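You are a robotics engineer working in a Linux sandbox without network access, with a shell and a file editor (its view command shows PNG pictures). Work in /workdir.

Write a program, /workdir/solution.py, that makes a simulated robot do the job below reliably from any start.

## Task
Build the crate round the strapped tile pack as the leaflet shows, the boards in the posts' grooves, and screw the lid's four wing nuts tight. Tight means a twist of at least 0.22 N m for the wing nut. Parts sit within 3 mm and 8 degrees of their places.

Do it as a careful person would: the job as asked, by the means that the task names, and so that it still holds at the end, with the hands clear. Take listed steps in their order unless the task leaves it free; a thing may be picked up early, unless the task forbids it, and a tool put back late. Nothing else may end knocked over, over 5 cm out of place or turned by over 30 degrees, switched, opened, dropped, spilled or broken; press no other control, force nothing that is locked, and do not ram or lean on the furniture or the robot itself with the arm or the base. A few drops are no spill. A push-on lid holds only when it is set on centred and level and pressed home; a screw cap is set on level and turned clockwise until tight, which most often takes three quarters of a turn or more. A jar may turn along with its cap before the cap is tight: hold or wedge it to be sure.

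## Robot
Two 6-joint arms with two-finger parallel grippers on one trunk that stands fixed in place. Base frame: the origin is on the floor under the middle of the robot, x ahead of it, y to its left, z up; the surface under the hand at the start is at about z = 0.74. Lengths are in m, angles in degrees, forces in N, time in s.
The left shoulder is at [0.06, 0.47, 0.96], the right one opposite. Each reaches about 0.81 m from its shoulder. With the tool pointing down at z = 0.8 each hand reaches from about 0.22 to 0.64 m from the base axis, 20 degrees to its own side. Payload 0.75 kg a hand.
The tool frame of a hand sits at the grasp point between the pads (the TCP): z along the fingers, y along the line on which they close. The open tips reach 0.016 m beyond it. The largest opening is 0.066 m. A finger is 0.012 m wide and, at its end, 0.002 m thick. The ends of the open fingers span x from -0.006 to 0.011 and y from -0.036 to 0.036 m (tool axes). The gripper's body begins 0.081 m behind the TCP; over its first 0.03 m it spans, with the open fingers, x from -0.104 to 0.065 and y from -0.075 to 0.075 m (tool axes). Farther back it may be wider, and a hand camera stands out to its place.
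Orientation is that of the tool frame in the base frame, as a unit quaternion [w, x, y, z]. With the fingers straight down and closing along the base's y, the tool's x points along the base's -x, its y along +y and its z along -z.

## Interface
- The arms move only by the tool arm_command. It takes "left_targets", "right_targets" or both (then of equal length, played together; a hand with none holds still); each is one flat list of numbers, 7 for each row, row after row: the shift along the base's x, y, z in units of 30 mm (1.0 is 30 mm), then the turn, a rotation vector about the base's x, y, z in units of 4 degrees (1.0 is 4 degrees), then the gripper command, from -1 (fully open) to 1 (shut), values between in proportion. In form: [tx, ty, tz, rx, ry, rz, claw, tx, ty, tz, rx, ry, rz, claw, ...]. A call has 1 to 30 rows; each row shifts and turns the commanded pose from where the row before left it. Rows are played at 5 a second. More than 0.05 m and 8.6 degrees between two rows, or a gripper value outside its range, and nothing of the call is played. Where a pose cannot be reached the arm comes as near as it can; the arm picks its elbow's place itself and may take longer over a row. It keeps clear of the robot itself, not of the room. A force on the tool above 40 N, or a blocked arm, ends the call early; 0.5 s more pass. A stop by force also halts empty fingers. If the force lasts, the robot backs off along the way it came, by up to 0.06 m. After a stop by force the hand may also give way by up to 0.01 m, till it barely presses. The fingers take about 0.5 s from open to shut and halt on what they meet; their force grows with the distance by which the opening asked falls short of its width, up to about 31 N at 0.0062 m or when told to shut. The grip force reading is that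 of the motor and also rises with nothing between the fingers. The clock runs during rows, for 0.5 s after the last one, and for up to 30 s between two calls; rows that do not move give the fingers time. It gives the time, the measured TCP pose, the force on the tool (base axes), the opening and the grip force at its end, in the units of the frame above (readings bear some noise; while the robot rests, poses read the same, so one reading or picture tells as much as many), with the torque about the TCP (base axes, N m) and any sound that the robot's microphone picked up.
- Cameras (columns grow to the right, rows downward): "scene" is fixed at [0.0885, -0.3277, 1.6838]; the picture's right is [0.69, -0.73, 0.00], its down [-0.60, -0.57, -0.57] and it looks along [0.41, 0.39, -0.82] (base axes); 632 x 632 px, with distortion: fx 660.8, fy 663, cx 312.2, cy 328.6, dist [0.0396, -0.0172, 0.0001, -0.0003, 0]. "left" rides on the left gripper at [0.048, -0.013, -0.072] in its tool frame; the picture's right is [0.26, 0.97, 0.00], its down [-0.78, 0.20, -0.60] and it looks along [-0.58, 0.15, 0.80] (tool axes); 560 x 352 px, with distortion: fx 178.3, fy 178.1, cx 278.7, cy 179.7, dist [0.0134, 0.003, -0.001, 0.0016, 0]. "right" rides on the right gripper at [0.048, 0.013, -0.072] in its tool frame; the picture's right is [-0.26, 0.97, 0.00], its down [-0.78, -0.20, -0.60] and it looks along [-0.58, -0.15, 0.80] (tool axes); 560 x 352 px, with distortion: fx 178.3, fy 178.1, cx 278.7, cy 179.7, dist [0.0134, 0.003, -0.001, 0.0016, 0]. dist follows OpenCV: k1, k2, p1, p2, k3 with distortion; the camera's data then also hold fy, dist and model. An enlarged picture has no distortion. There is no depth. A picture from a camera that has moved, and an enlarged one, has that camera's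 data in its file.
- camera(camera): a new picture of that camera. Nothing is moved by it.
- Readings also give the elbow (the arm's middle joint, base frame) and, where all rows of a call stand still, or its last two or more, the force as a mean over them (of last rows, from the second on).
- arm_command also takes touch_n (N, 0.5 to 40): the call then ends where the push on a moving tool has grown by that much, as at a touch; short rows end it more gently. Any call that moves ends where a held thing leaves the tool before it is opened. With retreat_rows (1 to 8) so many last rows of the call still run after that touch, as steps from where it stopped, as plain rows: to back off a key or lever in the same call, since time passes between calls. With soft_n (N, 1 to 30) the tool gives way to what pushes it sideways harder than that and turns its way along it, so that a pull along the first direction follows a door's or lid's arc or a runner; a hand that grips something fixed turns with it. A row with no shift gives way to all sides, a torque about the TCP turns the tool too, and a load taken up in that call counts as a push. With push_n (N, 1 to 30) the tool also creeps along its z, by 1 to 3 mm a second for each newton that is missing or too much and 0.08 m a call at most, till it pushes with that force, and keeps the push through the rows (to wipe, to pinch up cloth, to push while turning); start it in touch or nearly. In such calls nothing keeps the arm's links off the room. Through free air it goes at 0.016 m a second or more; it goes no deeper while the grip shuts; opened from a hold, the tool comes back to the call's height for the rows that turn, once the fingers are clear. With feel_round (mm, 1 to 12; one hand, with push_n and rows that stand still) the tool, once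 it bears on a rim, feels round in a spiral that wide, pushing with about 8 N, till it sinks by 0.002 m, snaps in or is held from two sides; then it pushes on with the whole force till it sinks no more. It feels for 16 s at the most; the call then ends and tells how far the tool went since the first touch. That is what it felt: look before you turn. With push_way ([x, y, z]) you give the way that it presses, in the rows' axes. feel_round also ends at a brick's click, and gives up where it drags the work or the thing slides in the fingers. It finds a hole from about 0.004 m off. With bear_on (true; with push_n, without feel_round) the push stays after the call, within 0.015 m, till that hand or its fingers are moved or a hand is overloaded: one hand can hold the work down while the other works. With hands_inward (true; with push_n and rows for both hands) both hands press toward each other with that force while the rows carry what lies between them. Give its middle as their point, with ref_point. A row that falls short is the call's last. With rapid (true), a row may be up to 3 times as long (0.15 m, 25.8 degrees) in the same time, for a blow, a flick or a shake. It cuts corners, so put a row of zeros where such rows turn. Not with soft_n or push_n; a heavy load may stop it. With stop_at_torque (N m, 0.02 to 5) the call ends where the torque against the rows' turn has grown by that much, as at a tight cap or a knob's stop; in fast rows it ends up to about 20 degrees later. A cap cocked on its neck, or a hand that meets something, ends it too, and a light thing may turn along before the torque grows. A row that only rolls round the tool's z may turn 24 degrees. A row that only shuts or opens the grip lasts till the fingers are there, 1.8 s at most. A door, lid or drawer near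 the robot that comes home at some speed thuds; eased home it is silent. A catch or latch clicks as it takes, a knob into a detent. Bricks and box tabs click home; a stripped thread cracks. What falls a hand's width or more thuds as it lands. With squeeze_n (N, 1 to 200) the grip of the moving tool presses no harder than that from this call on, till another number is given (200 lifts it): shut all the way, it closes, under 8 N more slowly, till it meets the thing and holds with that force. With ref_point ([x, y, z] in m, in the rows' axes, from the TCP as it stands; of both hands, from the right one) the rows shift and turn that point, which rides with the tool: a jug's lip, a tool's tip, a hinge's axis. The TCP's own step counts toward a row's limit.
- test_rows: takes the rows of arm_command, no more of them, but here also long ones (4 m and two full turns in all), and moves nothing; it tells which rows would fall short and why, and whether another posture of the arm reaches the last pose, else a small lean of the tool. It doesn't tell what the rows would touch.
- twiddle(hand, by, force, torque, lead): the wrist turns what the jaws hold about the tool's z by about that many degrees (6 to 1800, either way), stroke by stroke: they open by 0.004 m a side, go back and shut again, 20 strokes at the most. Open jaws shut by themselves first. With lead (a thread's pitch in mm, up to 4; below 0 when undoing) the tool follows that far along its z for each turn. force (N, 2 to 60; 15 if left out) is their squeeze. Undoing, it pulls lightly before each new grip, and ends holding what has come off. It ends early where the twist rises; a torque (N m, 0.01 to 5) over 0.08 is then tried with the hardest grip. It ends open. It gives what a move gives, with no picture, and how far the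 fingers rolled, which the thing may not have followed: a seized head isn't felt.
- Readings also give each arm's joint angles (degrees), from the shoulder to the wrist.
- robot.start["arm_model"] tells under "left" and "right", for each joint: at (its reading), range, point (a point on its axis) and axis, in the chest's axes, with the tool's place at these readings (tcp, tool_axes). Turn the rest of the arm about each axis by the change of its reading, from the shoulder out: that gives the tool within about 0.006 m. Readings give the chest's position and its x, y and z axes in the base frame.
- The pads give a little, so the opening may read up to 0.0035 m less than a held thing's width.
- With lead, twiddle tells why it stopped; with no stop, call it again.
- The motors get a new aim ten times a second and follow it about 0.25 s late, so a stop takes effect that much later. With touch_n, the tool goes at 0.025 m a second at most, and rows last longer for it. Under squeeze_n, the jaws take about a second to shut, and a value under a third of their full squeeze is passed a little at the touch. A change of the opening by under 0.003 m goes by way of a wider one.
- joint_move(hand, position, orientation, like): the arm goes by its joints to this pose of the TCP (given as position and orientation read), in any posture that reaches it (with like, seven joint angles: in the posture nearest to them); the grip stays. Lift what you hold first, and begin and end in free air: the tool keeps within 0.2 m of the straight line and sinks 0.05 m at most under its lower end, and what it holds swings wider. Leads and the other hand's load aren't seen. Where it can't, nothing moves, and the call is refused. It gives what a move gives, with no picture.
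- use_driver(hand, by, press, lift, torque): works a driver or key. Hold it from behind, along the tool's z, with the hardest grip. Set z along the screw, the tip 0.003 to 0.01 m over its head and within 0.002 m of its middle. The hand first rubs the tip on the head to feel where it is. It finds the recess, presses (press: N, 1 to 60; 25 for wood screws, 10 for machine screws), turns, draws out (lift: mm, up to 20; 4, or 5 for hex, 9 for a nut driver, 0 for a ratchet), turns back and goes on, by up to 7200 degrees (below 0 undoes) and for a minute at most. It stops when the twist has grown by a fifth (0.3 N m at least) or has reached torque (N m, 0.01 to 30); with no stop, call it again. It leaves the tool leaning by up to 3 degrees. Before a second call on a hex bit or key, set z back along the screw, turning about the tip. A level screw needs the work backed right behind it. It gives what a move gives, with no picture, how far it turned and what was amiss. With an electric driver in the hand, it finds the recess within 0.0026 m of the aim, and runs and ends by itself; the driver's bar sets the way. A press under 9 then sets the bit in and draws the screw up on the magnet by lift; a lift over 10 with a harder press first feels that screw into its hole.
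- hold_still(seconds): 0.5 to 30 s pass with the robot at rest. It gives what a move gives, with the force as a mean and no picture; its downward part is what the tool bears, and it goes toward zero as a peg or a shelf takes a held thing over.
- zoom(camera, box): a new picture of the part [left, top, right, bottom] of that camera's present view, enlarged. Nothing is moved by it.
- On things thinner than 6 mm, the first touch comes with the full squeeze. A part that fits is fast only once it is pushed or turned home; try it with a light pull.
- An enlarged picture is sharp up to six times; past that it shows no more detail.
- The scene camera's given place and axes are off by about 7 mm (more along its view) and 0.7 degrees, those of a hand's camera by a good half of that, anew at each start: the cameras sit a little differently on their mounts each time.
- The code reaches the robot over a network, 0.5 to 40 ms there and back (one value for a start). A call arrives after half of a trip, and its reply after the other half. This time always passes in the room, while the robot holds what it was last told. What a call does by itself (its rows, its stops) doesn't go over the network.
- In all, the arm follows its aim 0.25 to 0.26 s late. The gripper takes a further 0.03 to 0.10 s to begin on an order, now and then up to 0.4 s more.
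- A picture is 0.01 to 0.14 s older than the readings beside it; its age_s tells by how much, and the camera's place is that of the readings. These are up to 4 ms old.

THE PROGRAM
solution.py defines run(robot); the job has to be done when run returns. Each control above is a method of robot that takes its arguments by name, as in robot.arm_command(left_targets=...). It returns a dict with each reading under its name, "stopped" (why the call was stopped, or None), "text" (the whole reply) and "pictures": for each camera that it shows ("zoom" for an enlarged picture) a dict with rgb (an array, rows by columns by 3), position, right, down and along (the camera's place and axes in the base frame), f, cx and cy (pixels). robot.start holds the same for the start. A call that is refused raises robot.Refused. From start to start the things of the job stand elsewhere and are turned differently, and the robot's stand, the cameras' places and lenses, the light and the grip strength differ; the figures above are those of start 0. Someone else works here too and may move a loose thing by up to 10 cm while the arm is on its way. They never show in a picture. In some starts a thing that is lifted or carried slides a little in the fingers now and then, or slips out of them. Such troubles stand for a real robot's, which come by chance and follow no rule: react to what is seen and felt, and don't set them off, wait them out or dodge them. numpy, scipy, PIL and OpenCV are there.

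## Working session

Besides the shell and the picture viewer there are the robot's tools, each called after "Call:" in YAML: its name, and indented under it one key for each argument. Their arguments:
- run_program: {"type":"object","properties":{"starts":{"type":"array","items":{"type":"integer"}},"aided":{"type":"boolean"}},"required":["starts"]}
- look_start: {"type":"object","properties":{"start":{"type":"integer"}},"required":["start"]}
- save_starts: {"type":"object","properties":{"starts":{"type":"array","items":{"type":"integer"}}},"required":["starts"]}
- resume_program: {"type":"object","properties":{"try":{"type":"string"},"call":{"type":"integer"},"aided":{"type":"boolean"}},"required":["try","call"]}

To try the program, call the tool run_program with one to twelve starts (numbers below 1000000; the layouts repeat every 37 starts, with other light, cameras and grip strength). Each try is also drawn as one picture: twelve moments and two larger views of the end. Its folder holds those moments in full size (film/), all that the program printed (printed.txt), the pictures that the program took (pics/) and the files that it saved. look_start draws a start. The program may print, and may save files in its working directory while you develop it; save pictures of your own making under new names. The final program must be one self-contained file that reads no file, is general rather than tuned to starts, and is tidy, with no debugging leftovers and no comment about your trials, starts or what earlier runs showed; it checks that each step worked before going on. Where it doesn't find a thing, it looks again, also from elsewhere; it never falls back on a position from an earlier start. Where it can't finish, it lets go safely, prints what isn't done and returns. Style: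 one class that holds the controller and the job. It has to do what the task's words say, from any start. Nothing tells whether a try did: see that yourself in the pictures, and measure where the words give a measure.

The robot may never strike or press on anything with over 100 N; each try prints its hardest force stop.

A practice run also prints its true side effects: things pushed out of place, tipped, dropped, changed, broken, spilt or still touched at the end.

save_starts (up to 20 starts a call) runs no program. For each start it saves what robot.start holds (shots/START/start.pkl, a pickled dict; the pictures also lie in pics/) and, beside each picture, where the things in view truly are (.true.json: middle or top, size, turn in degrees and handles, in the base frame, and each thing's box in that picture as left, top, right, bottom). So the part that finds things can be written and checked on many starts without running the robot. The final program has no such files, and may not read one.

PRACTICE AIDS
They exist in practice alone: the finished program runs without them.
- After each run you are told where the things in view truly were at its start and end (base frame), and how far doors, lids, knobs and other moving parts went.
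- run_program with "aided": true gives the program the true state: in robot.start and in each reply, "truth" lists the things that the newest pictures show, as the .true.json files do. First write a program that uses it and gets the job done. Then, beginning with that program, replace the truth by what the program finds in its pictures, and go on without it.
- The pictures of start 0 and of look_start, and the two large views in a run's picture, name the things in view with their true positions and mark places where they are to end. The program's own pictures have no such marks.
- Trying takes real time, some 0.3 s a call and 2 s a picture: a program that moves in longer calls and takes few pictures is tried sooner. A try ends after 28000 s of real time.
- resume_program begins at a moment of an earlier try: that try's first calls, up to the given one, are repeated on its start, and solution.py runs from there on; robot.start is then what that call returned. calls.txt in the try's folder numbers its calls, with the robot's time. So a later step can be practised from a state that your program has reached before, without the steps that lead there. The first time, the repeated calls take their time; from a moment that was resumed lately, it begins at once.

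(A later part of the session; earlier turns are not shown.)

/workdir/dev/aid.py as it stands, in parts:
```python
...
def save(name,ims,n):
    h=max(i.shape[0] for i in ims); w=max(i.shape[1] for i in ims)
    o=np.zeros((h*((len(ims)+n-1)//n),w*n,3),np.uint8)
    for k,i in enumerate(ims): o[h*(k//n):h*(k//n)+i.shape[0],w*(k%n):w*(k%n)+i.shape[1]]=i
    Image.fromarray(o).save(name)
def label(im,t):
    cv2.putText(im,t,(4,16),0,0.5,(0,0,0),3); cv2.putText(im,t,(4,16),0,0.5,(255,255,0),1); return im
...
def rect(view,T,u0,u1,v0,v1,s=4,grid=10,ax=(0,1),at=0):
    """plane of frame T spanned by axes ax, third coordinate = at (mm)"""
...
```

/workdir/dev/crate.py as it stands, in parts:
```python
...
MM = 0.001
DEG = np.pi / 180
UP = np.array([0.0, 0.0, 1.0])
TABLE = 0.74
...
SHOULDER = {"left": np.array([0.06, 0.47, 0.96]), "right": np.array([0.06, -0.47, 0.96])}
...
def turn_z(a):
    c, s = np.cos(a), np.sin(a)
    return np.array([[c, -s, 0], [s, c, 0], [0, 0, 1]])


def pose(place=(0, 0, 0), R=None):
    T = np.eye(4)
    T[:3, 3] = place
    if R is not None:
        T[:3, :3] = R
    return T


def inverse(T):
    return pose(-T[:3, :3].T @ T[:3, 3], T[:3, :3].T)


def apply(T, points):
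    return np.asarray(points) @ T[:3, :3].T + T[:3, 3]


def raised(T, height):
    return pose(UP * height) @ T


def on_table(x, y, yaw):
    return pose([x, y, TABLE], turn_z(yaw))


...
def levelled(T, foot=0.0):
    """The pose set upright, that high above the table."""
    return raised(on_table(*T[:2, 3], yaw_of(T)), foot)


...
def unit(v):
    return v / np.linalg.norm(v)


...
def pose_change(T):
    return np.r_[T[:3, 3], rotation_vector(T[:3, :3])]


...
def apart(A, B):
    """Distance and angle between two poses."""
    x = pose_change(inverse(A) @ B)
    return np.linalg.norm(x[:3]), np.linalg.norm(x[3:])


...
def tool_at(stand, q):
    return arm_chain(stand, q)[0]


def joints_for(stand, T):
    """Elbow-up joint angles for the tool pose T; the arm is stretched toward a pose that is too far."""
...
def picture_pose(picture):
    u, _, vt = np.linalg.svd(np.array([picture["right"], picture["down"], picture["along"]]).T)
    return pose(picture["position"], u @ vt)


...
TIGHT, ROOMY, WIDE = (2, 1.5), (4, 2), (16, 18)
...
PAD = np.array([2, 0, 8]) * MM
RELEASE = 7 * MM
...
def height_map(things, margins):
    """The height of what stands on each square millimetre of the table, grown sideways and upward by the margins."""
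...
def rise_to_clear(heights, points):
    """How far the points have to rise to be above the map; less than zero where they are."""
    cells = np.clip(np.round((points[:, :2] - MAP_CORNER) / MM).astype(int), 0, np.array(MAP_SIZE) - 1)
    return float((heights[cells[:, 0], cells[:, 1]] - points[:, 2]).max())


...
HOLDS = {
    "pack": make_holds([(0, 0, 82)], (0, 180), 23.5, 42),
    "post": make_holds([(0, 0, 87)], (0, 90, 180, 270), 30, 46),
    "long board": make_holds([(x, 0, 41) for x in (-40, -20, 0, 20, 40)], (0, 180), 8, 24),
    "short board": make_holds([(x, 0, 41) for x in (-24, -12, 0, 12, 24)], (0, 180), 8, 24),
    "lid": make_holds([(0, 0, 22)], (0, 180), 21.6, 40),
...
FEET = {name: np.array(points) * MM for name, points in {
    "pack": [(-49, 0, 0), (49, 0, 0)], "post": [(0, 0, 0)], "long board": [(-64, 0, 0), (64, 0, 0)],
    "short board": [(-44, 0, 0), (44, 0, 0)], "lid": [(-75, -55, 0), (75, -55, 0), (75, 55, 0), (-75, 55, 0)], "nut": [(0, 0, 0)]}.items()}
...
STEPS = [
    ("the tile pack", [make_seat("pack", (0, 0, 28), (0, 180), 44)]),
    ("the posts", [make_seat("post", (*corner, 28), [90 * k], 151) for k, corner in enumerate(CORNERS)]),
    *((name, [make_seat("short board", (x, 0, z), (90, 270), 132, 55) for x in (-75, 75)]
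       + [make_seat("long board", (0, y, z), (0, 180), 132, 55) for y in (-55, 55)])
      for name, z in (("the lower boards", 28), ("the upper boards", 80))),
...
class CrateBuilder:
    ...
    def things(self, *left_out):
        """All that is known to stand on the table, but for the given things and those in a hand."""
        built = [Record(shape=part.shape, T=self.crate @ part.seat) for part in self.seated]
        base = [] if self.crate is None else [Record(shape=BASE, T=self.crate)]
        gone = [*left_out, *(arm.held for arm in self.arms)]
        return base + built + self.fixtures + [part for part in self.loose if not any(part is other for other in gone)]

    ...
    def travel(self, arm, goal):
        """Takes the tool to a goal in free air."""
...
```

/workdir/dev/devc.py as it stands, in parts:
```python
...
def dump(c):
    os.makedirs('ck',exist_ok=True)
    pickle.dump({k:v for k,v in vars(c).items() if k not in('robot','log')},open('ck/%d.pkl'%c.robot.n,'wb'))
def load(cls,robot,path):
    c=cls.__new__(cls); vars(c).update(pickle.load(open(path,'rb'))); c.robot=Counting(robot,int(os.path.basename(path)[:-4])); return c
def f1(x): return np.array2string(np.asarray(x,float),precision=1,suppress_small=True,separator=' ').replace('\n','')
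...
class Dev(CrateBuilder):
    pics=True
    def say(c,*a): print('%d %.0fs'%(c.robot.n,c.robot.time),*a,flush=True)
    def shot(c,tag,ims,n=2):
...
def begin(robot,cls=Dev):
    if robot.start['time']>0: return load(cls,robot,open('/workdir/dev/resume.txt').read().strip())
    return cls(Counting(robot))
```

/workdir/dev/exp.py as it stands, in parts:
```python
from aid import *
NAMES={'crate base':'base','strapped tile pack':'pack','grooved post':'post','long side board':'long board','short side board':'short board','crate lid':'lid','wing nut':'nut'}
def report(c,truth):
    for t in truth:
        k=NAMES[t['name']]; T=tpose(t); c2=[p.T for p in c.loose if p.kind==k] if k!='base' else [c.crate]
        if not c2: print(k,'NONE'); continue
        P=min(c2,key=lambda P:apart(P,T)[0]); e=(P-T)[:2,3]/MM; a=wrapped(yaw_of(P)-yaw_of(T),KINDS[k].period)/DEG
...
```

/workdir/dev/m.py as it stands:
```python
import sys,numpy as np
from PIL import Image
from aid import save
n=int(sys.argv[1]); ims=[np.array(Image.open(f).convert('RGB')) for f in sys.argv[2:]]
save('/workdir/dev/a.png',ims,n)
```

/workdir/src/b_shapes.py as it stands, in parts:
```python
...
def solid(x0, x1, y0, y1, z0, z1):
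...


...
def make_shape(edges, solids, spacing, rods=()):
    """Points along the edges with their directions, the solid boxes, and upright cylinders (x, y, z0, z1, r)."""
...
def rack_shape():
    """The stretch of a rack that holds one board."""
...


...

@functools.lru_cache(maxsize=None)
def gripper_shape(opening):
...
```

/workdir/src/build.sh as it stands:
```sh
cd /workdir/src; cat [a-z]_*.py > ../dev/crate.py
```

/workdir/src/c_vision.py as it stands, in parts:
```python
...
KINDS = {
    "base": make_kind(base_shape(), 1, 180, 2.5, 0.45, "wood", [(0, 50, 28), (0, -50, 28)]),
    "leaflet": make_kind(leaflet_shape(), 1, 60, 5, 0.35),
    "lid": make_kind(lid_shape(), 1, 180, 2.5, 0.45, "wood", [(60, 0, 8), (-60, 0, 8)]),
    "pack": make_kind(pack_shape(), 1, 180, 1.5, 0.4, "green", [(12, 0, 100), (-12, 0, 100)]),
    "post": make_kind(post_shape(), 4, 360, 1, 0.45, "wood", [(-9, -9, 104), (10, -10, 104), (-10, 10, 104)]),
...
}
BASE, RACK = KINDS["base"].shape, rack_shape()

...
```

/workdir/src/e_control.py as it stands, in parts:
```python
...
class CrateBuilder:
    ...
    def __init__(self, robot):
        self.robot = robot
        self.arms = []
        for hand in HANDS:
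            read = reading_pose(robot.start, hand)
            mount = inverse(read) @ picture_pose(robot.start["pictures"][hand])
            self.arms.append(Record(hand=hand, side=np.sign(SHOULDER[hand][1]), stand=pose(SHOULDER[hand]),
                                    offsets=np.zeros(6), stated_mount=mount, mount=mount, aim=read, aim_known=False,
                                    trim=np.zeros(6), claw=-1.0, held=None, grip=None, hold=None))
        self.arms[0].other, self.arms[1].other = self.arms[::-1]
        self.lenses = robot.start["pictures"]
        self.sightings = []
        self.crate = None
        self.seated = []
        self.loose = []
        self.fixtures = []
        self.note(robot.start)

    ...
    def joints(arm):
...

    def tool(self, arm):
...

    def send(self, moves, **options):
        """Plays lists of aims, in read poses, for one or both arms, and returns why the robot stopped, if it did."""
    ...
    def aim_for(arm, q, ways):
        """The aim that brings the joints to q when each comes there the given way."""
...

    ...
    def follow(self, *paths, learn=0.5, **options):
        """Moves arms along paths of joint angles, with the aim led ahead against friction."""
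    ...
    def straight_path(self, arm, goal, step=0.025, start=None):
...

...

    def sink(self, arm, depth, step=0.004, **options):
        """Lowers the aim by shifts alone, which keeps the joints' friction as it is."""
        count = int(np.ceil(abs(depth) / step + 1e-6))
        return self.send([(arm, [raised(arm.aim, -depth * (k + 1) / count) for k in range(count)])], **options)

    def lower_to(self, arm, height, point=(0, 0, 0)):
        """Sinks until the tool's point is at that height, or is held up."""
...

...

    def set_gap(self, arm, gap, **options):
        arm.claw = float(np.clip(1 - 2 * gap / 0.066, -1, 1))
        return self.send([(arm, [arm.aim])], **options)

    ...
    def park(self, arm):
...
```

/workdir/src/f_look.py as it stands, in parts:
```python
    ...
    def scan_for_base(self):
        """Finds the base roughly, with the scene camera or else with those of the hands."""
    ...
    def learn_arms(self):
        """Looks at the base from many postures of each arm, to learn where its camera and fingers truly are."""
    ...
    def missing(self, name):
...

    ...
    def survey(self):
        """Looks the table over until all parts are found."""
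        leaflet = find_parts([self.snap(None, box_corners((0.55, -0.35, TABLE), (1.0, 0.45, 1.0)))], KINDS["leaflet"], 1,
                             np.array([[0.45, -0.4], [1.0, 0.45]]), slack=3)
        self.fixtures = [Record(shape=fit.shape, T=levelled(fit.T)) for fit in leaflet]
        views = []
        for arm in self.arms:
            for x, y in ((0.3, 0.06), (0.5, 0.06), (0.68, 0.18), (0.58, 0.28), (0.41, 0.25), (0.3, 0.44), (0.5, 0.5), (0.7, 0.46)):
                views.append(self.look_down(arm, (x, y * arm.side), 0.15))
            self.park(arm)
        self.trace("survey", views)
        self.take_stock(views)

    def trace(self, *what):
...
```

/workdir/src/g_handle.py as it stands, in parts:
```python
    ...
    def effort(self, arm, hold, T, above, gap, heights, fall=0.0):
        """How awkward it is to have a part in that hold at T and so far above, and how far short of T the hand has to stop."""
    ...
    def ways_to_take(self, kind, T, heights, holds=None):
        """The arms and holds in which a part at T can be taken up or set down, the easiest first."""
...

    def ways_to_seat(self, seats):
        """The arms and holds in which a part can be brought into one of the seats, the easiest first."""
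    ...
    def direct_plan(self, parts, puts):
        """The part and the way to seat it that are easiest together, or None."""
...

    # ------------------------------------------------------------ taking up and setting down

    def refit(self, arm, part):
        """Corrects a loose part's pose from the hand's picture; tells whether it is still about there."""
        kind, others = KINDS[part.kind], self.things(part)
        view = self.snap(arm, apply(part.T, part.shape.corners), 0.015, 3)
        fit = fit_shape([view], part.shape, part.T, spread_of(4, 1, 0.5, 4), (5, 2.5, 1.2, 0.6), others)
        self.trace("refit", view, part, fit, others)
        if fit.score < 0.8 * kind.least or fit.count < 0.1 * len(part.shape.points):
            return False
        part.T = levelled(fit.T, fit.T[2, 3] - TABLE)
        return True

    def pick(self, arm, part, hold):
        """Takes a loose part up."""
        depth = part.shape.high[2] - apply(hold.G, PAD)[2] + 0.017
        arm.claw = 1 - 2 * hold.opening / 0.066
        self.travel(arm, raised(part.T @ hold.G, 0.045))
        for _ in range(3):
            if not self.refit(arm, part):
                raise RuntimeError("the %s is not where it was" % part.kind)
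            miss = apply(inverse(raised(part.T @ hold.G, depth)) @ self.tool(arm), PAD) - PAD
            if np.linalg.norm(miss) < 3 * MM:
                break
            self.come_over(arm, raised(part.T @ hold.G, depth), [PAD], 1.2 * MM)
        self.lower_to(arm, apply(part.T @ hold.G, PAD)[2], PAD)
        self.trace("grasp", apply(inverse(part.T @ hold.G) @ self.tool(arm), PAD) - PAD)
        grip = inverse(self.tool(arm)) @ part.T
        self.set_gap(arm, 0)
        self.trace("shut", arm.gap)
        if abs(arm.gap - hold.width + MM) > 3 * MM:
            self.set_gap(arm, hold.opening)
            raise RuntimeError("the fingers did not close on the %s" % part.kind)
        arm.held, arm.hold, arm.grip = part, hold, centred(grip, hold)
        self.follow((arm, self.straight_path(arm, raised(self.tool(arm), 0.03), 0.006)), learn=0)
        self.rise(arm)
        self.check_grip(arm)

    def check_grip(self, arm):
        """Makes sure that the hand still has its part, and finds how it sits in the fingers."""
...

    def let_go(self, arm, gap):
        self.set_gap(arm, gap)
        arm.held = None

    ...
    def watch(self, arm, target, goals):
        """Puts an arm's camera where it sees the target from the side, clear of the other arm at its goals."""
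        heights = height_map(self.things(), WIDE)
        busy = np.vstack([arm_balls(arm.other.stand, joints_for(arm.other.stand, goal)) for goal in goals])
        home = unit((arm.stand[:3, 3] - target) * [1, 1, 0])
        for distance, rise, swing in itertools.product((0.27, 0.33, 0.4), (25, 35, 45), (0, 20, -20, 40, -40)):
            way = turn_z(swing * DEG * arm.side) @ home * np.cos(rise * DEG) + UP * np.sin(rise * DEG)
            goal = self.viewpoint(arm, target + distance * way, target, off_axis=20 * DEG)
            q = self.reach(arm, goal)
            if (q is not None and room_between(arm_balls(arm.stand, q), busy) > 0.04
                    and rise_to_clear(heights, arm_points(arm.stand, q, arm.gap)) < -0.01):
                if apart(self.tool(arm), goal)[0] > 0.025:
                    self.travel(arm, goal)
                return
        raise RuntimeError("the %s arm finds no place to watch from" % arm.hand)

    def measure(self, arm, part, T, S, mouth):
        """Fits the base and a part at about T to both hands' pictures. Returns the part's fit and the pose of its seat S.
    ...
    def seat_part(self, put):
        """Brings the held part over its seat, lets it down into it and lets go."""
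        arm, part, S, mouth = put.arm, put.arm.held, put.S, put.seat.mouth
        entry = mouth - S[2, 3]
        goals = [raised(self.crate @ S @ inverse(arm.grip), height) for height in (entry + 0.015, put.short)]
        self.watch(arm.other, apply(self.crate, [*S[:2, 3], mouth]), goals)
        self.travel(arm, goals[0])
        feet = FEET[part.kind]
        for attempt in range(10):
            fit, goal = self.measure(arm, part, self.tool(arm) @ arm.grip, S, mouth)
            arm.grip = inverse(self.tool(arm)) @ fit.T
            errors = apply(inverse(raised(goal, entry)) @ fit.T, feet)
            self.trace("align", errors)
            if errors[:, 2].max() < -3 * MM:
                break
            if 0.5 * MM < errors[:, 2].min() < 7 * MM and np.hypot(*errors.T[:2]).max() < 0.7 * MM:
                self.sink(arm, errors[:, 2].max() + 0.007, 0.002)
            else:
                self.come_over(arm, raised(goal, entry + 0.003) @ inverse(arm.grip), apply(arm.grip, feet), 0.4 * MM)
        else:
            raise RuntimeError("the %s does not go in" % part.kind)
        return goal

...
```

```bash
cd /workdir/runs/017_start10/dbg; python /workdir/dev/m.py 3 0084* 0088* 0102*; cd ..; ls pics | sed -n '1,12p;95,125p' | tr '\n' ' '; cat > /workdir/dev/d2.py <<'E'
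from aid import *
import json,glob
fs=sorted(glob.glob('/workdir/runs/017_start10/pics/*.json'))
print(len(fs)); print(open(fs[0]).read()[:600])
E
python /workdir/dev/d2.py
```

```text
000_left.json 000_left.png 000_right.json 000_right.png 000_scene.json 000_scene.png 006_zoom.json 006_zoom.png 009_zoom.json 009_zoom.png 011_zoom.json 011_zoom.png 130_zoom.json 130_zoom.png 131_zoom.json 131_zoom.png 144_zoom.json 144_zoom.png 145_zoom.json 145_zoom.png 146_zoom.json 146_zoom.png 147_zoom.json 147_zoom.png 160_zoom.json 160_zoom.png 161_zoom.json 161_zoom.png 162_zoom.json 162_zoom.png 163_zoom.json 163_zoom.png 170_zoom.json 170_zoom.png 171_zoom.json 171_zoom.png 172_zoom.json 172_zoom.png 173_zoom.json 173_zoom.png 182_zoom.json 182_zoom.png 183_zoom.json 85
{"position": [0.2336, 0.0609, 1.1488], "right": [-0.2557, 0.9667, 0.0123], "down": [0.7798, 0.1987, 0.5938], "along": [0.5715, 0.1615, -0.8045], "f": 178.3, "cx": 278.7, "cy": 179.7, "fy": 178.1, "dist": [0.0134, 0.003, -0.001, 0.0016, 0], "model": "radial", "age_s": 0.027}
```

View /workdir/dev/a.png

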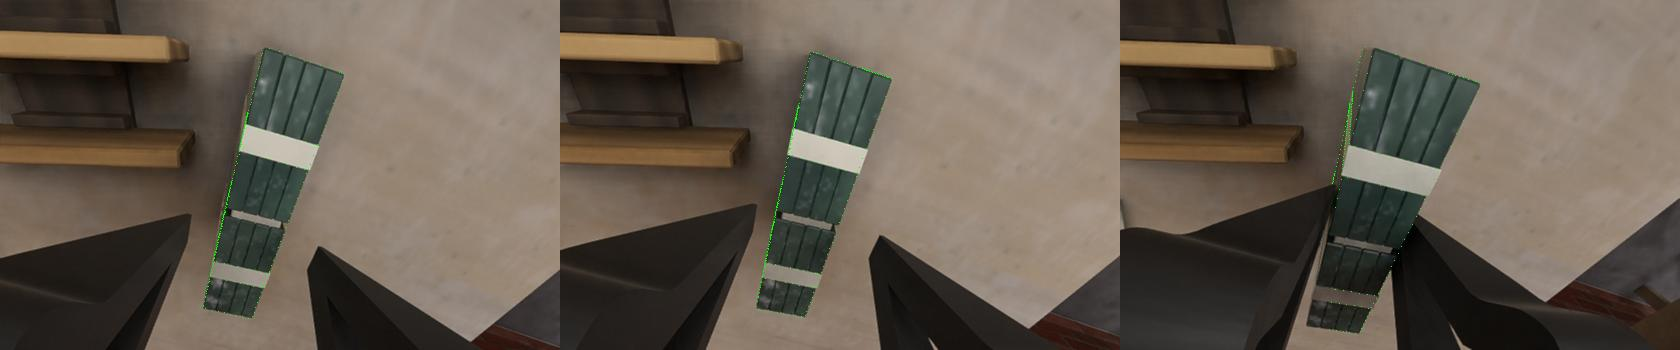

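View /workdir/runs/017_start10/film.png

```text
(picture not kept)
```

```bash
cd /workdir/dev; cat > d2.py <<'E'
from aid import *
import json,glob
def plane(f,a,b):
    d=json.load(open(f)); T=picture_pose(d); r=[T[:3,:3]@[(p[0]-d['cx'])/d['f'],(p[1]-d['cy'])/d['f'],1] for p in (a,b)]
    n=unit(np.cross(*r)); return n,n@T[:3,3],T[:3,3]
A=plane('/workdir/runs/017_start10/pics/162_zoom.json',(110,0),(380,210)); B=plane('/workdir/start0/pics/000_scene.json',(20,415),(282,615))
print(A,B)
for y in(-0.2,0,0.2): print(np.linalg.solve([A[0],B[0],[0,1,0]],[A[1],B[1],y]))
E
python d2.py
```

```text
(array([ 0.71, -0.15,  0.69]), np.float64(0.7216074547423513), array([ 0.11, -0.18,  0.89])) (array([-0.98, -0.14, -0.14]), np.float64(-0.2680948807032413), array([ 0.09, -0.33,  1.68]))
[ 0.19 -0.2   0.81]
[0.15 0.   0.89]
[0.11 0.2  0.98]
```

```bash
cd /workdir/dev; cat > d2.py <<'E'
from aid import *
import json,glob
S=pickle.load(open('/workdir/runs/017_start10/survey82.pkl','rb')); ck=pickle.load(open('/workdir/runs/017_start10/ck/82.pkl','rb'))
R=ck['arms'][1]
V=[S[0],S[8],S[5],S[13]]
for n in (162,):
    d=json.load(open('/workdir/runs/017_start10/pics/%d_zoom.json'%n)); q=joints_for(pose(SHOULDER['right']),picture_pose(d)@inverse(R.stated_mount))
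    V.append(Record(rgb=np.array(Image.open('/workdir/runs/017_start10/pics/%d_zoom.png'%n).convert('RGB')),focal=d['f'],middle=np.array([d['cx'],d['cy']]),camera=tool_at(R.stand,q+R.offsets)@R.mount))
ims=[]
for z in (760,800,830):
    for v in (V[0],V[1],V[4]): ims.append(label(rect(v,np.eye(4),40,300,-220,180,s=1,grid=20,at=z),str(z)))
save('a.png',ims,6)
E
python d2.py
```

```text
(no output)
```

View /workdir/dev/a.png

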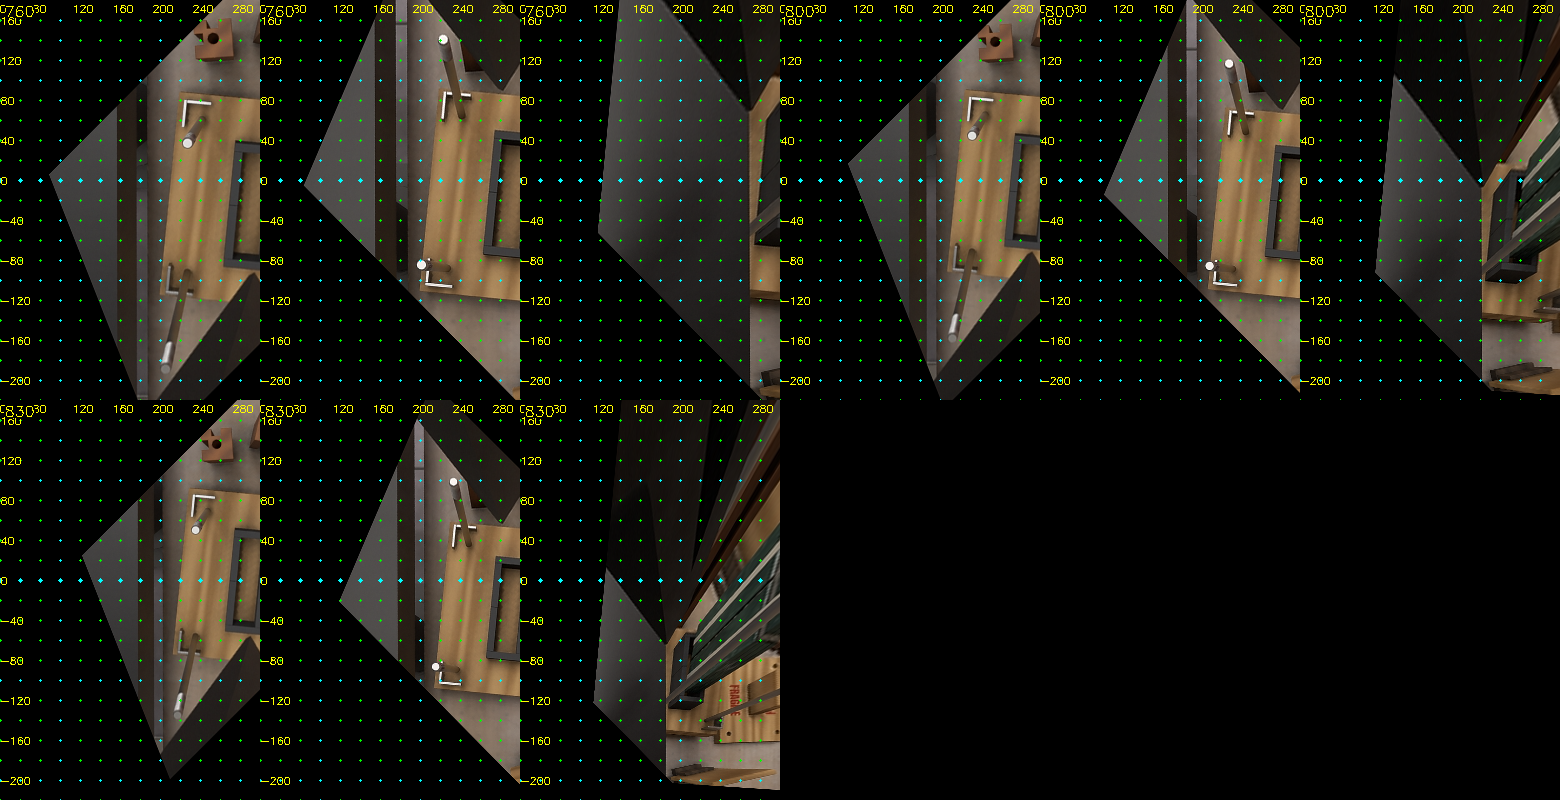

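```bash
cd /workdir/src; python - <<'E'
s=open('e_control.py').read()
old=s[s.index("    def sink("):s.index("    def set_gap(")]
new='''    def slide(self, arm, goal, step=0.004, learn=0.0):
        """Moves the tool straight to a near goal; returns how far above it the tool has stayed."""
        self.follow((arm, self.straight_path(arm, goal, step)), learn=learn)
        return (self.tool(arm) - goal)[2, 3]

    def come_over(self, arm, goal, points=((0, 0, 0),), tolerance=0.6 * MM, tries=10):
        """Comes down on the goal in free air, again and again, until the tool's points are on their plumb lines.

        Each time every joint first backs off through its play, so that it answers to a small correction.
        """
        distance, angle = apart(self.tool(arm), goal)
        if distance > 0.015 or angle > 2 * DEG:
            self.slide(arm, raised(goal, 0.009), 0.012, 0.8)
        for attempt in range(tries):
            stop = raised(goal, 0.003 * (attempt == 0 and distance > 0.008))
            q = joints_for(arm.stand, stop)
            way = q - joints_for(arm.stand, raised(stop, 0.005))
            ways = np.where(np.abs(way) > 0.02 * DEG, np.sign(way), 1)
            way = ways * np.maximum(np.abs(way), 0.12 * DEG)
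            cycle = ((1, -1), (1.6, -1.1), (1.6, -1.1), (1.6, 0.8), (0.8, 1), (0, 1))
            if self.send([(arm, [self.aim_for(arm, q - back * way, lead * ways) for back, lead in cycle])]):
                raise RuntimeError("the %s arm met something" % arm.hand)
            arm.trim += np.clip(q - self.joints(arm), -2 * DEG, 2 * DEG) * max(0.35, 1 / (1 + attempt))
            errors, allowed = apply(goal, points) - apply(self.tool(arm), points), tolerance * (1 + attempt / tries)
            self.trace("over", errors, pose_change(inverse(goal) @ self.tool(arm))[3:])
            if np.hypot(*errors.T[:2]).max() < allowed and np.abs(errors[:, 2]).max() < 1.5 * MM + allowed:
                return

'''
s=s.replace(old,new)
s=s.replace("self.fixtures = []","self.fixtures = [Record(shape=PLATE, T=pose())]")
open('e_control.py','w').write(s)
s=open('f_look.py').read()
s=s.replace("self.fixtures = [Record(shape=fit.shape, T=levelled(fit.T)) for fit in leaflet]","self.fixtures += [Record(shape=fit.shape, T=levelled(fit.T)) for fit in leaflet]")
open('f_look.py','w').write(s)
s=open('c_vision.py').read()
s=s.replace('''BASE, RACK = KINDS["base"].shape, rack_shape()''','''BASE, RACK, PLATE = KINDS["base"].shape, rack_shape(), plate_shape()''')
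open('c_vision.py','w').write(s)
s=open('b_shapes.py').read()
s=s.replace('''@functools.lru_cache''','''def plate_shape():
    """The robot's own plate, which carries the arms, in the base frame."""
    return make_shape([(180, -600, 835, 180, 600, 835)], [solid(0, 181, -600, 600, 760, 836)], 100)


@functools.lru_cache''')
open('b_shapes.py','w').write(s)
s=open('g_handle.py').read()
s=s.replace("        part.T = levelled(fit.T, fit.T[2, 3] - TABLE)\n","        top = pose(UP * part.shape.high[2])\n        part.T = levelled(fit.T @ top, fit.T[2, 3] - TABLE)\n")
s=s.replace("self.lower_to(arm, apply(part.T @ hold.G, PAD)[2], PAD)","self.slide(arm, part.T @ hold.G, 0.006)")
s=s.replace("self.follow((arm, self.straight_path(arm, raised(self.tool(arm), 0.03), 0.006)), learn=0)","self.slide(arm, raised(self.tool(arm), 0.03), 0.006)")
s=s.replace('''        home = unit((arm.stand[:3, 3] - target) * [1, 1, 0])
''','').replace('''itertools.product((0.27, 0.33, 0.4), (25, 35, 45), (0, 20, -20, 40, -40)):
            way = turn_z(swing * DEG * arm.side) @ home * np.cos(rise * DEG) + UP * np.sin(rise * DEG)''','''itertools.product((0.27, 0.33, 0.4), (28, 38, 48), (100, 85, 115, 130, 70)):
            way = turn_z(swing * DEG * arm.side)[:, 0] * np.cos(rise * DEG) + UP * np.sin(rise * DEG)''')
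old=s[s.index("        feet = FEET[part.kind]"):]
new='''        feet, pressed = FEET[part.kind], False
        for attempt in range(14):
            fit, goal = self.measure(arm, part, self.tool(arm) @ arm.grip, S, mouth)
            arm.grip = inverse(self.tool(arm)) @ fit.T
            errors = apply(inverse(raised(goal, entry)) @ fit.T, feet) - feet
            self.trace("align", errors)
            if errors[:, 2].max() < -2.5 * MM:
                return goal
            if not pressed and errors[:, 2].max() < 7 * MM and np.hypot(*errors.T[:2]).max() < 0.8 * MM:
                self.slide(arm, raised(goal, entry - 0.005) @ inverse(arm.grip), 0.003)
                pressed = True
            else:
                self.come_over(arm, raised(goal, entry + 0.004) @ inverse(arm.grip), apply(arm.grip, feet), 0.45 * MM)
                pressed = False
        raise RuntimeError("the %s does not go in" % part.kind)

    def finish_seat(self, put, goal):
        arm, part, S = put.arm, put.arm.held, put.S
        end = raised(goal, put.short - 1.5 * MM) @ inverse(arm.grip)
        height = (self.tool(arm) - end)[2, 3]
        for stop in np.linspace(height, 0, int(height / 0.04) + 2)[1:]:
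            behind = self.slide(arm, raised(end, stop), 0.006, 0.5 * (stop > 0))
            self.trace("down", (self.tool(arm) - raised(end, stop))[:3, 3])
        self.let_go(arm, arm.hold.width + RELEASE)
        self.slide(arm, raised(self.tool(arm), put.seat.mouth - S[2, 3] if "board" in part.kind else 0.04), 0.008)
        fit, goal = self.measure(arm, part, goal, S, put.seat.mouth)
        self.trace("seated", fit, goal)
        part.seat = S
        self.loose = [other for other in self.loose if other is not part]
        self.seated.append(part)
'''
s=s.replace(old,new)
open('g_handle.py','w').write(s)
E
cd ..; sh src/build.sh; cat > solution.py <<'E'
import sys; sys.path.insert(0,'/workdir/dev')
from devc import *
def run(robot):
    c=begin(robot)
    if c.crate is None:
        for arm in c.arms: c.park(arm)
        c.scan_for_base(); c.learn_arms(); c.survey()
        print('missing',{k:c.missing(k) for k in HOLDS if c.missing(k)},'least',{k:round(float(min([p.score for p in c.loose if p.kind==k],default=0)),2) for k in HOLDS})
        dump(c)
    if not any(f.shape.radius>0.5 for f in c.fixtures): c.fixtures.append(Record(shape=PLATE,T=pose()))
    for name,seats in STEPS[:5]:
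        while True:
            free=[s for s in seats if not any(p.kind==s.kind and np.allclose(p.seat[:3,3],s.poses[0][:3,3]) for p in c.seated)]
            if not free: break
            free=[s for s in free if s.kind==free[0].kind]
            plan=c.direct_plan([p for p in c.loose if p.kind==free[0].kind],c.ways_to_seat(free))
            if not plan: print('no plan',name); return
            part,put=plan; c.say('PLAN',part.kind,put.arm.hand,put.hold.tilt,f1(put.S[:3,3]/MM),'%.1f short %.0f'%(put.cost,put.short/MM))
            c.pick(put.arm,part,put.hold); goal=c.seat_part(put); c.finish_seat(put,goal); dump(c)
E
```

```text
(no output)
```

Call:
resume_program:
  try: "017_start10"
  call: 82

```text
start 10: the program ran to its end; ended at 398 s after 242 calls; force stops 0; side effects: none; picture: runs/022_start10/film.png
truly, at the start (base frame, m): crate base middle [0.288, -0.018, 0.815], turned 84.0 degrees; strapped tile pack middle [0.513, 0.381, 0.79], turned 6.0 degrees; grooved post middle [0.309, 0.151, 0.792], turned -102.0 degrees; grooved post middle [0.337, 0.266, 0.792], turned -144.0 degrees; grooved post middle [0.558, 0.097, 0.792], turned -120.0 degrees; grooved post middle [0.255, 0.135, 0.792], turned 94.0 degrees; long side board middle [0.424, 0.242, 0.774], turned -70.0 degrees; long side board middle [0.462, 0.256, 0.774], turned -70.0 degrees; long side board middle [0.499, 0.269, 0.774], turned -70.0 degrees; long side board middle [0.537, 0.282, 0.774], turned -70.0 degrees; short side board middle [0.361, -0.321, 0.774], turned 12.0 degrees; short side board middle [0.352, -0.282, 0.774], turned 12.0 degrees; short side board middle [0.344, -0.243, 0.774], turned 12.0 degrees; short side board middle [0.335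, -0.204, 0.774], turned 12.0 degrees; crate lid middle [0.476, -0.036, 0.756], turned 92.0 degrees; wing nut middle [0.483, -0.3, 0.75], turned 30.0 degrees
truly, at the end (base frame, m): crate base middle [0.288, -0.018, 0.815], turned 84.0 degrees; strapped tile pack middle [0.288, -0.019, 0.818], turned -96.0 degrees; grooved post middle [0.35, 0.051, 0.82], turned 174.0 degrees; grooved post middle [0.241, 0.062, 0.82], turned -95.0 degrees; grooved post middle [0.558, 0.097, 0.792], turned -120.0 degrees; grooved post middle [0.334, -0.098, 0.82], turned 84.0 degrees; long side board middle [0.424, 0.242, 0.774], turned -70.0 degrees; long side board middle [0.462, 0.256, 0.774], turned -70.0 degrees; long side board middle [0.499, 0.269, 0.774], turned -70.0 degrees; long side board middle [0.537, 0.282, 0.774], turned -70.0 degrees; short side board middle [0.361, -0.321, 0.774], turned 12.0 degrees; short side board middle [0.352, -0.282, 0.774], turned 12.0 degrees; short side board middle [0.344, -0.243, 0.774], turned 12.0 degrees; short side board middle [0.335, -0.204, 0.774], turned 12.0 degrees; crate lid middle [0.476, -0.036, 0.756], turned 92.0 degrees; wing nut middle [0.483, -0.3, 0.75], turned 30.0 degrees
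0.68/1578 cam [0.4 0.7 0.8][ 0.1  0.1 -0.2]
260 316s seated [-0.6  0.2  0.2][-0.1  0.1 -0.1] 0.68
260 316s PLAN post right -20 [-75. -55.  28.] 1.2 short 0
264 329s refit post [-0.4  0.1  0.1][-0.   0.1  0.3] 0.79/136
265 330s   over [[ 1.5 -0.9 -3.6]] [ 0.3  0.4 -0.2]
266 332s   over [[-0.6  1.1  2.4]] [-0.  -0.6  0.2]
267 332s refit post [ 0.1 -0.1  0.4][-0.   0.1  0. ] 0.78/143
268 334s   over [[-1.4 -0.5  0.4]] [-0.4  0.2 -0.1]
269 336s   over [[ 0.7  0.9 -1.6]] [ 0.4 -0.1  0.1]
270 336s refit post [-0.4 -0.  -0. ][-0.   0.1  0. ] 0.80/137
271 338s grasp [ 0.5 -0.6 -0.9]
272 339s shut 29.1
275 342s grip [-0.3 -1.   1.5][-0.5  0.4  0. ] 0.79/149
284 361s measure [-0.4 -0.6 -0.7][ 0.  -0.  -0.2] 0.56/1274 | [-0.2  0.3  0. ][0.2 0.  0. ] 0.60/668 cam [ 1.2 -0.3  1.1][-0.2 -0.3 -0.1]
284 361s align [[ 1.4  1.3 15.4]]
285 363s   over [[ 1.2 -1.9 -2.3]] [0.1 0.1 0.3]
286 365s   over [[-0.1  1.7 -1.1]] [ 0.1 -0.  -0.4]
287 367s   over [[-0.3 -1.4  0.6]] [-0.2  0.1 -0.3]
288 369s   over [[-0.6 -0.1 -0. ]] [-0.   0.   0.3]
292 369s measure [0.6 0.6 0. ][ 0.1 -0.   0.1] 0.59/1234 | [-0.  -0.3  0. ][-0.1  0.   0. ] 0.59/748 cam [ 0.9 -0.5  0.3][-0.2 -0.1 -0.1]
292 369s align [[-0.6 -1.2  4.1]]
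293 371s   over [[ 0.6 -0.  -0.6]] [ 0.1 -0.   0.1]
294 373s   over [[-0.8 -0.7 -0.7]] [-0.3  0.  -0.1]
295 374s   over [[-0.7 -0.4  0.6]] [-0.2  0.1 -0.1]
296 376s   over [[0.4 0.9 1.6]] [ 0.1 -0.1  0.1]
297 378s   over [[ 0.3  1.4 -0.4]] [ 0.2 -0.   0.1]
298 380s   over [[0.  0.1 0.5]] [-0.   0.  -0.3]
302 380s measure [-0.2 -0.6  0.4][ 0.  -0.  -0.1] 0.58/1246 | [ 0.   0.4 -0.1][ 0.2 -0.  -0. ] 0.60/746 cam [1.5 0.5 0.5][-0.1 -0.2 -0.1]
302 380s align [[0.2 0.9 3. ]]
303 382s   over [[ 0.2 -0.6 -0.4]] [ 0.1  0.1 -0.4]
304 384s   over [[-0.8  0.1  0.6]] [-0.   0.   0.2]
305 386s   over [[-0.2  0.1  0.2]] [-0.1 -0.2  0.3]
309 386s measure [-0.1  0.2 -0.5][-0.   0.   0.1] 0.57/1232 | [ 0.  -0.3  0.1][-0.2 -0.  -0. ] 0.58/752 cam [ 1.1 -0.5  0.4][-0.2 -0.1 -0.1]
309 386s align [[-0.  -0.5  4.3]]
314 388s measure [0.1 0.1 0. ][-0. -0.  0.] 0.59/1212 | [0. 0. 0.][ 0.  0. -0.] 0.60/784 cam [ 1.1 -0.5  0.2][-0.2 -0.2 -0. ]
314 388s align [[-0.5  0.3 -4.4]]
315 390s down [-0.7 -0.6 -0.2]
316 392s down [ 0.2  0.1 -0.2]
317 393s down [-0.4  0.3 -0.4]
318 395s down [-0.3  0.3  1.4]
324 398s measure [0.4 0.6 0.1][ 0.  -0.1 -0. ] 0.59/986 | [0.6 1.  0.2][-0.1 -0.   0.4] 0.55/1116 cam [ 0.3 -0.5 -0.5][-0.2 -0.1  0. ]
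324 398s seated [0.3 0.4 0.2][-0.1  0.   0.4] 0.55
no plan the posts
```

```bash
cd /workdir; grep -v "  over" $(ls -d runs/* | tail -1)/printed.txt | cut -c1-200 | head -120
```

```text
82 126s PLAN pack left 0 [ 0.  0. 28.] 0.0 short 0
84 129s refit pack [-1.6  2.7  1. ][ 1.5  0.5 -0. ] 0.67/288
87 133s refit pack [-1.   2.9  0. ][ 1.8  0.5 -0.1] 0.71/327
88 135s grasp [0.3 1.5 0.3]
89 136s shut 23.4
91 138s grip [-0.3 -0.6  0.6][-0.4  0.3 -0.3] 0.64/178
98 151s measure [0.2 0.3 0.4][ 0.  -0.1 -0.1] 0.59/2129 | [ 0.1 -0.1 -0.1][-0.1 -0.   0. ] 0.59/694 cam [-0.5 -0.6  0.5][-0.1  0.2  0.1]
98 151s align [[-7.3 -1.3  5.5] [-7.4 -0.6  3.5]]
108 162s measure [-0.3  0.   0.2][-0.   0.   0.1] 0.59/1960 | [-0.7 -0.2 -0.1][-0.1  0.4 -0.1] 0.58/806 cam [-0.2 -0.6  0.2][-0.   0.1 -0. ]
108 162s align [[-1.3 -0.4  3. ] [-1.3 -0.3  2.2]]
118 173s measure [ 0.2 -0.1 -0.2][-0. -0. -0.] 0.59/2011 | [-0.1 -0.  -0. ][-0.  0.  0.] 0.59/802 cam [-0.1 -0.3  0.3][-0.1  0.1 -0. ]
118 173s align [[-0.1 -0.1  4.2] [-0.1 -0.2  4.1]]
123 175s measure [-0.4 -0.1  0.1][-0.   0.1 -0.1] 0.59/2013 | [ 1.5 -0.1  0. ][-0.1 -1.  -0. ] 0.58/734 cam [ 0.6 -0.3 -0.1][-0.1 -0.  -0. ]
123 175s align [[ 0.8  0.6 -2.2] [ 0.7  0.4 -0.5]]
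128 177s measure [ 0.4 -0.1 -0.3][-0.  -0.2  0.1] 0.59/1969 | [0.4 0.1 0.1][ 0.1 -0.3 -0.1] 0.60/736 cam [-0.4 -0.7  0.4][-0.1  0.2 -0. ]
128 177s align [[ 0.5  0.1  4.1] [ 0.5 -0.5  5.1]]
133 179s measure [-0.   0.3  0.2][0.  0.1 0. ] 0.59/1917 | [-0.2 -0.1 -0.1][-0.1  0.1  0.1] 0.58/736 cam [ 0.4 -0.4  0.4][-0.   0.1 -0. ]
133 179s align [[ 1.5  0.5 -0.6] [ 1.5  0.7 -0.4]]
140 185s measure [ 0.1 -0.3 -0.1][-0.1 -0.1 -0. ] 0.60/1982 | [0.3 0.1 0. ][ 0.1 -0.2  0. ] 0.61/734 cam [-0.2 -0.9  0.3][-0.2  0.1 -0.1]
140 185s align [[ 0.3 -0.1  4.9] [ 0.3  0.2  5.7]]
145 187s measure [-0.1  0.1  0.2][ 0.1  0.1 -0. ] 0.60/1900 | [-0.3 -0.1 -0.1][-0.   0.2 -0. ] 0.59/752 cam [ 0.3 -0.5  0.2][-0.1  0.  -0. ]
145 187s align [[ 0.5  0.6 -0.4] [ 0.5  0.5 -0.5]]
158 203s measure [ 0.1  0.1 -0.1][ 0. -0.  0.] 0.61/2036 | [0.2 0.  0.1][ 0.  -0.1  0. ] 0.59/732 cam [-0.3 -0.7  0.5][-0.1  0.1  0.1]
158 203s align [[0.5 0.7 4.5] [0.5 0.1 4.8]]
168 214s measure [ 0.2 -0.1 -0.1][-0.  -0.1 -0. ] 0.60/1966 | [-0.  0.  0.][0. 0. 0.] 0.59/734 cam [-0.5 -0.8  0.4][-0.2  0.2  0. ]
168 214s align [[0.4 0.1 3.8] [0.4 0.5 4.1]]
173 216s measure [-0.4 -0.3  0.2][ 0.   0.1 -0. ] 0.60/1909 | [-0.1  0.  -0. ][-0.   0.1  0. ] 0.60/680 cam [-0.  -0.3 -0.1][-0.2  0.1  0. ]
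173 216s align [[ 0.2  0.6 -3.4] [ 0.2  0.6 -3.5]]
174 217s down [ 0.2 -0.3  2.4]
180 221s measure [-0.2  0.3 -0.1][0. 0. 0.] 0.58/2200 | [-1.  -0.2  0. ][-0.3  0.8 -0.2] 0.59/962 cam [-0.1 -0.4  0. ][-0.1  0.1  0.1]
180 221s seated [-1.2  0.1  0.1][-0.2  0.9 -0.3] 0.59
180 221s PLAN post left 0 [75. 55. 28.] 0.0 short 0
182 225s refit post [ 0.1 -0.2  0.6][ 0.1  0.1 -0. ] 0.83/323
186 230s refit post [-0.   0.6  0. ][ 0.1  0.  -0.1] 0.82/320
187 232s grasp [1.  0.1 0.4]
188 233s shut 28.8
190 235s grip [0.2 0.1 0.9][-0.  -0.2  0.1] 0.81/233
196 242s measure [ 0.4 -0.4 -0.2][ 0.1 -0.1 -0. ] 0.60/1869 | [ 0.1 -0.1  0.1][ 0.1 -0.  -0.1] 0.74/852 cam [-0.  -0.   0.3][-0.1 -0.   0.1]
196 242s align [[-0.3 -1.6 15.8]]
203 248s measure [-0.2  0.1  0.6][-0.1  0.   0.1] 0.59/1737 | [-0.  0.  0.][ 0.   0.  -0.1] 0.71/891 cam [ 0.5  0.2 -0.1][-0.1  0.  -0.1]
203 248s align [[-0.5  0.   2.9]]
208 250s measure [ 0.  -0.4 -0.1][-0.1  0.   0. ] 0.59/1630 | [-0.   0.1 -0. ][ 0.  0. -0.] 0.64/911 cam [0.2 0.2 0. ][-0.1  0.1 -0.2]
208 250s align [[ 0.4 -0.8 -4.4]]
209 252s down [-0.  -0.5 -0.7]
210 254s down [-0.2  0.2 -0.6]
211 256s down [-0.   0.1 -0. ]
212 257s down [0.2 0.3 1.8]
218 261s measure [ 0.2  0.3 -0.2][ 0.1  0.  -0. ] 0.59/1889 | [0.2 0.4 0.1][ 0.1 -0.2 -0. ] 0.63/1060 cam [0.2 0.3 0.5][-0.   0.1 -0.1]
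218 261s seated [0.4 0.6 0.2][ 0.2 -0.2 -0. ] 0.63
218 261s PLAN post left 0 [ 75. -55.  28.] 0.1 short 0
222 270s refit post [-0.8 -0.7  0.6][ 0.2  0.1 -0.6] 0.63/364
227 278s refit post [ 0.3  0.5 -0. ][ 0.2  0.  -0. ] 0.63/363
228 280s grasp [0.6 0.7 0.3]
229 280s shut 28.6
231 282s grip [-0.4  0.2  0.6][0.  0.4 0.2] 0.68/307
239 299s measure [-0.6 -0.3  0.2][-0.1  0.2  0.1] 0.67/928 | [ 0.1 -0.  -0.1][ 0.1  0.  -0.1] 0.70/1331 cam [-0.1  0.5  0.7][-0.   0.2 -0.2]
239 299s align [[ 0.5 -1.2 13.5]]
245 303s measure [ 0.2 -0.1 -0.1][-0. -0.  0.] 0.69/886 | [0. 0. 0.][-0. -0. -0.] 0.69/1333 cam [-0.2  0.4  0.7][-0.   0.2 -0.2]
245 303s align [[0.3 0.4 5.5]]
250 305s measure [ 0.3  0.1 -0.2][ 0. -0.  0.] 0.69/864 | [-0. -0.  0.][-0.  0.  0.] 0.69/1334 cam [-0.3  0.2  1.1][-0.   0.2 -0.2]
250 305s align [[ 0.3  0.2 -2.9]]
251 307s down [ 0.3 -0.8  1.3]
252 309s down [ 0.7 -0.9  1. ]
253 311s down [ 0.4 -0.9  1.7]
254 313s down [ 0.4 -0.7  1.9]
260 316s measure [-0.5  0.2  0.6][ 0.   0.1 -0.1] 0.59/667 | [-0.5  0.8  0.5][ 0.   0.1 -0.2] 0.68/1578 cam [0.4 0.7 0.8][ 0.1  0.1 -0.2]
260 316s seated [-0.6  0.2  0.2][-0.1  0.1 -0.1] 0.68
260 316s PLAN post right -20 [-75. -55.  28.] 1.2 short 0
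264 329s refit post [-0.4  0.1  0.1][-0.   0.1  0.3] 0.79/136
267 332s refit post [ 0.1 -0.1  0.4][-0.   0.1  0. ] 0.78/143
270 336s refit post [-0.4 -0.  -0. ][-0.   0.1  0. ] 0.80/137
271 338s grasp [ 0.5 -0.6 -0.9]
272 339s shut 29.1
275 342s grip [-0.3 -1.   1.5][-0.5  0.4  0. ] 0.79/149
284 361s measure [-0.4 -0.6 -0.7][ 0.  -0.  -0.2] 0.56/1274 | [-0.2  0.3  0. ][0.2 0.  0. ] 0.60/668 cam [ 1.2 -0.3  1.1][-0.2 -0.3 -0.1]
284 361s align [[ 1.4  1.3 15.4]]
292 369s measure [0.6 0.6 0. ][ 0.1 -0.   0.1] 0.59/1234 | [-0.  -0.3  0. ][-0.1  0.   0. ] 0.59/748 cam [ 0.9 -0.5  0.3][-0.2 -0.1 -0.1]
292 369s align [[-0.6 -1.2  4.1]]
302 380s measure [-0.2 -0.6  0.4][ 0.  -0.  -0.1] 0.58/1246 | [ 0.   0.4 -0.1][ 0.2 -0.  -0. ] 0.60/746 cam [1.5 0.5 0.5][-0.1 -0.2 -0.1]
302 380s align [[0.2 0.9 3. ]]
309 386s measure [-0.1  0.2 -0.5][-0.   0.   0.1] 0.57/1232 | [ 0.  -0.3  0.1][-0.2 -0.  -0. ] 0.58/752 cam [ 1.1 -0.5  0.4][-0.2 -0.1 -0.1]
309 386s align [[-0.  -0.5  4.3]]
314 388s measure [0.1 0.1 0. ][-0. -0.  0.] 0.59/1212 | [0. 0. 0.][ 0.  0. -0.] 0.60/784 cam [ 1.1 -0.5  0.2][-0.2 -0.2 -0. ]
314 388s align [[-0.5  0.3 -4.4]]
315 390s down [-0.7 -0.6 -0.2]
316 392s down [ 0.2  0.1 -0.2]
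317 393s down [-0.4  0.3 -0.4]
318 395s down [-0.3  0.3  1.4]
324 398s measure [0.4 0.6 0.1][ 0.  -0.1 -0. ] 0.59/986 | [0.6 1.  0.2][-0.1 -0.   0.4] 0.55/1116 cam [ 0.3 -0.5 -0.5][-0.2 -0.1  0. ]
324 398s seated [0.3 0.4 0.2][-0.1  0.   0.4] 0.55
no plan the posts
```

```bash
cd /workdir/src; python - <<'E'
s=open('g_handle.py').read()
s=s.replace('''    # ------------------------------------------------------------ taking up and setting down
''','''    def free_spots(self, part, taken=()):
        """Poses in which the part could stand on the table, well apart from all else."""
        heights = height_map([*self.things(part), *taken], (20, 0))
        rim = part.shape.points[::5] * [1, 1, 0]
        for x, y in itertools.product(np.arange(self.front + 0.02, 0.64, 0.035), np.arange(-0.45, 0.5, 0.035)):
            for yaw in np.arange(0, KINDS[part.kind].period, 30 * DEG):
                points = apply(on_table(x, y, yaw), rim)
                if points[:, 0].min() > self.front and rise_to_clear(heights, points) < MM:
                    yield on_table(x, y, yaw)

    def relay_plan(self, parts, puts, taken=()):
        """A part, a way to take it, and a spot on the table from which one of the puts can be made; or None."""
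        heights = height_map(self.things(), ROOMY)
        takes = [(part, self.ways_to_take(part.kind, part.T, heights)) for part in parts]
        part, takes = min(takes, key=lambda pair: pair[1][0].cost if pair[1] else np.inf)
        best = (np.inf,)
        for T in self.free_spots(part, taken):
            onward = min((put.cost + self.effort(put.arm, put.hold, T, 0.045, put.hold.opening, heights)[0] for put in puts[:6]), default=0)
            onward += np.linalg.norm((T - self.crate)[:2, 3]) * 2
            for take in takes[:6]:
                if onward + take.cost < best[0]:
                    cost = onward + take.cost + self.effort(take.arm, take.hold, T, 0.045, take.hold.opening, heights)[0]
                    best = min(best, (cost, part, take, T), key=lambda plan: plan[0])
        return best[1:] or None

    # ------------------------------------------------------------ taking up and setting down
''')
s=s.replace('''    def let_go(''','''    def set_down(self, arm, T):
        """Stands the held part on the table."""
        part = arm.held
        self.travel(arm, raised(T @ inverse(arm.grip), 0.03))
        self.check_grip(arm)
        self.come_over(arm, raised(T @ inverse(arm.grip), 0.007), apply(arm.grip, FEET[part.kind]), 1.5 * MM)
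        self.slide(arm, raised(T @ inverse(arm.grip), -0.002), 0.003)
        part.T = levelled(self.tool(arm) @ arm.grip)
        self.let_go(arm, arm.hold.opening)
        self.slide(arm, raised(self.tool(arm), 0.04), 0.008)
        if not self.refit(arm, part):
            raise RuntimeError("the %s does not stand where it was put" % part.kind)

    def let_go(''')
open('g_handle.py','w').write(s)
E
cd ..; sh src/build.sh; python - <<'E'
s=open('dev/devc.py').read()
s=s.replace("def say(c,*a): print('%d %.0fs'%(c.robot.n,c.robot.time),*a,flush=True)","def say(c,*a,loud=False):\n        open('log.txt','a').write(' '.join(map(str,['%d %.0fs'%(c.robot.n,c.robot.time),*a]))+'\\n')\n        if loud: print('%d %.0fs'%(c.robot.n,c.robot.time),*a,flush=True)")
open('dev/devc.py','w').write(s)
E
cat > solution.py <<'E'
import sys; sys.path.insert(0,'/workdir/dev')
from devc import *
def run(robot):
    c=begin(robot); c.front=0.21
    for name,seats in STEPS[:5]:
        while True:
            free=[s for s in seats if not any(p.kind==s.kind and np.allclose(p.seat[:3,3],s.poses[0][:3,3]) for p in c.seated)]
            if not free: break
            free=[s for s in free if s.kind==free[0].kind]
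            parts,puts=[p for p in c.loose if p.kind==free[0].kind],c.ways_to_seat(free)
            plan=c.direct_plan(parts,puts)
            if not plan:
                t=time.process_time(); part,take,T=c.relay_plan(parts,puts); c.say('RELAY',part.kind,take.arm.hand,take.hold.tilt,f1(T[:2,3]/MM),'cpu %.1f'%(time.process_time()-t),loud=True)
                c.pick(take.arm,part,take.hold); c.set_down(take.arm,T); dump(c); continue
            part,put=plan; c.say('PLAN',part.kind,put.arm.hand,put.hold.tilt,f1(put.S[:3,3]/MM),'%.1f short %.0f'%(put.cost,put.short/MM),loud=True)
            c.pick(put.arm,part,put.hold); goal=c.seat_part(put); c.finish_seat(put,goal); dump(c)
E
echo /workdir/runs/022_start10/ck/324.pkl > dev/resume.txt; tail -1 runs/022_start10/calls.txt; ls runs/022_start10/ck
```

```text
324 398.0 s zoom
180.pkl
218.pkl
260.pkl
324.pkl
```

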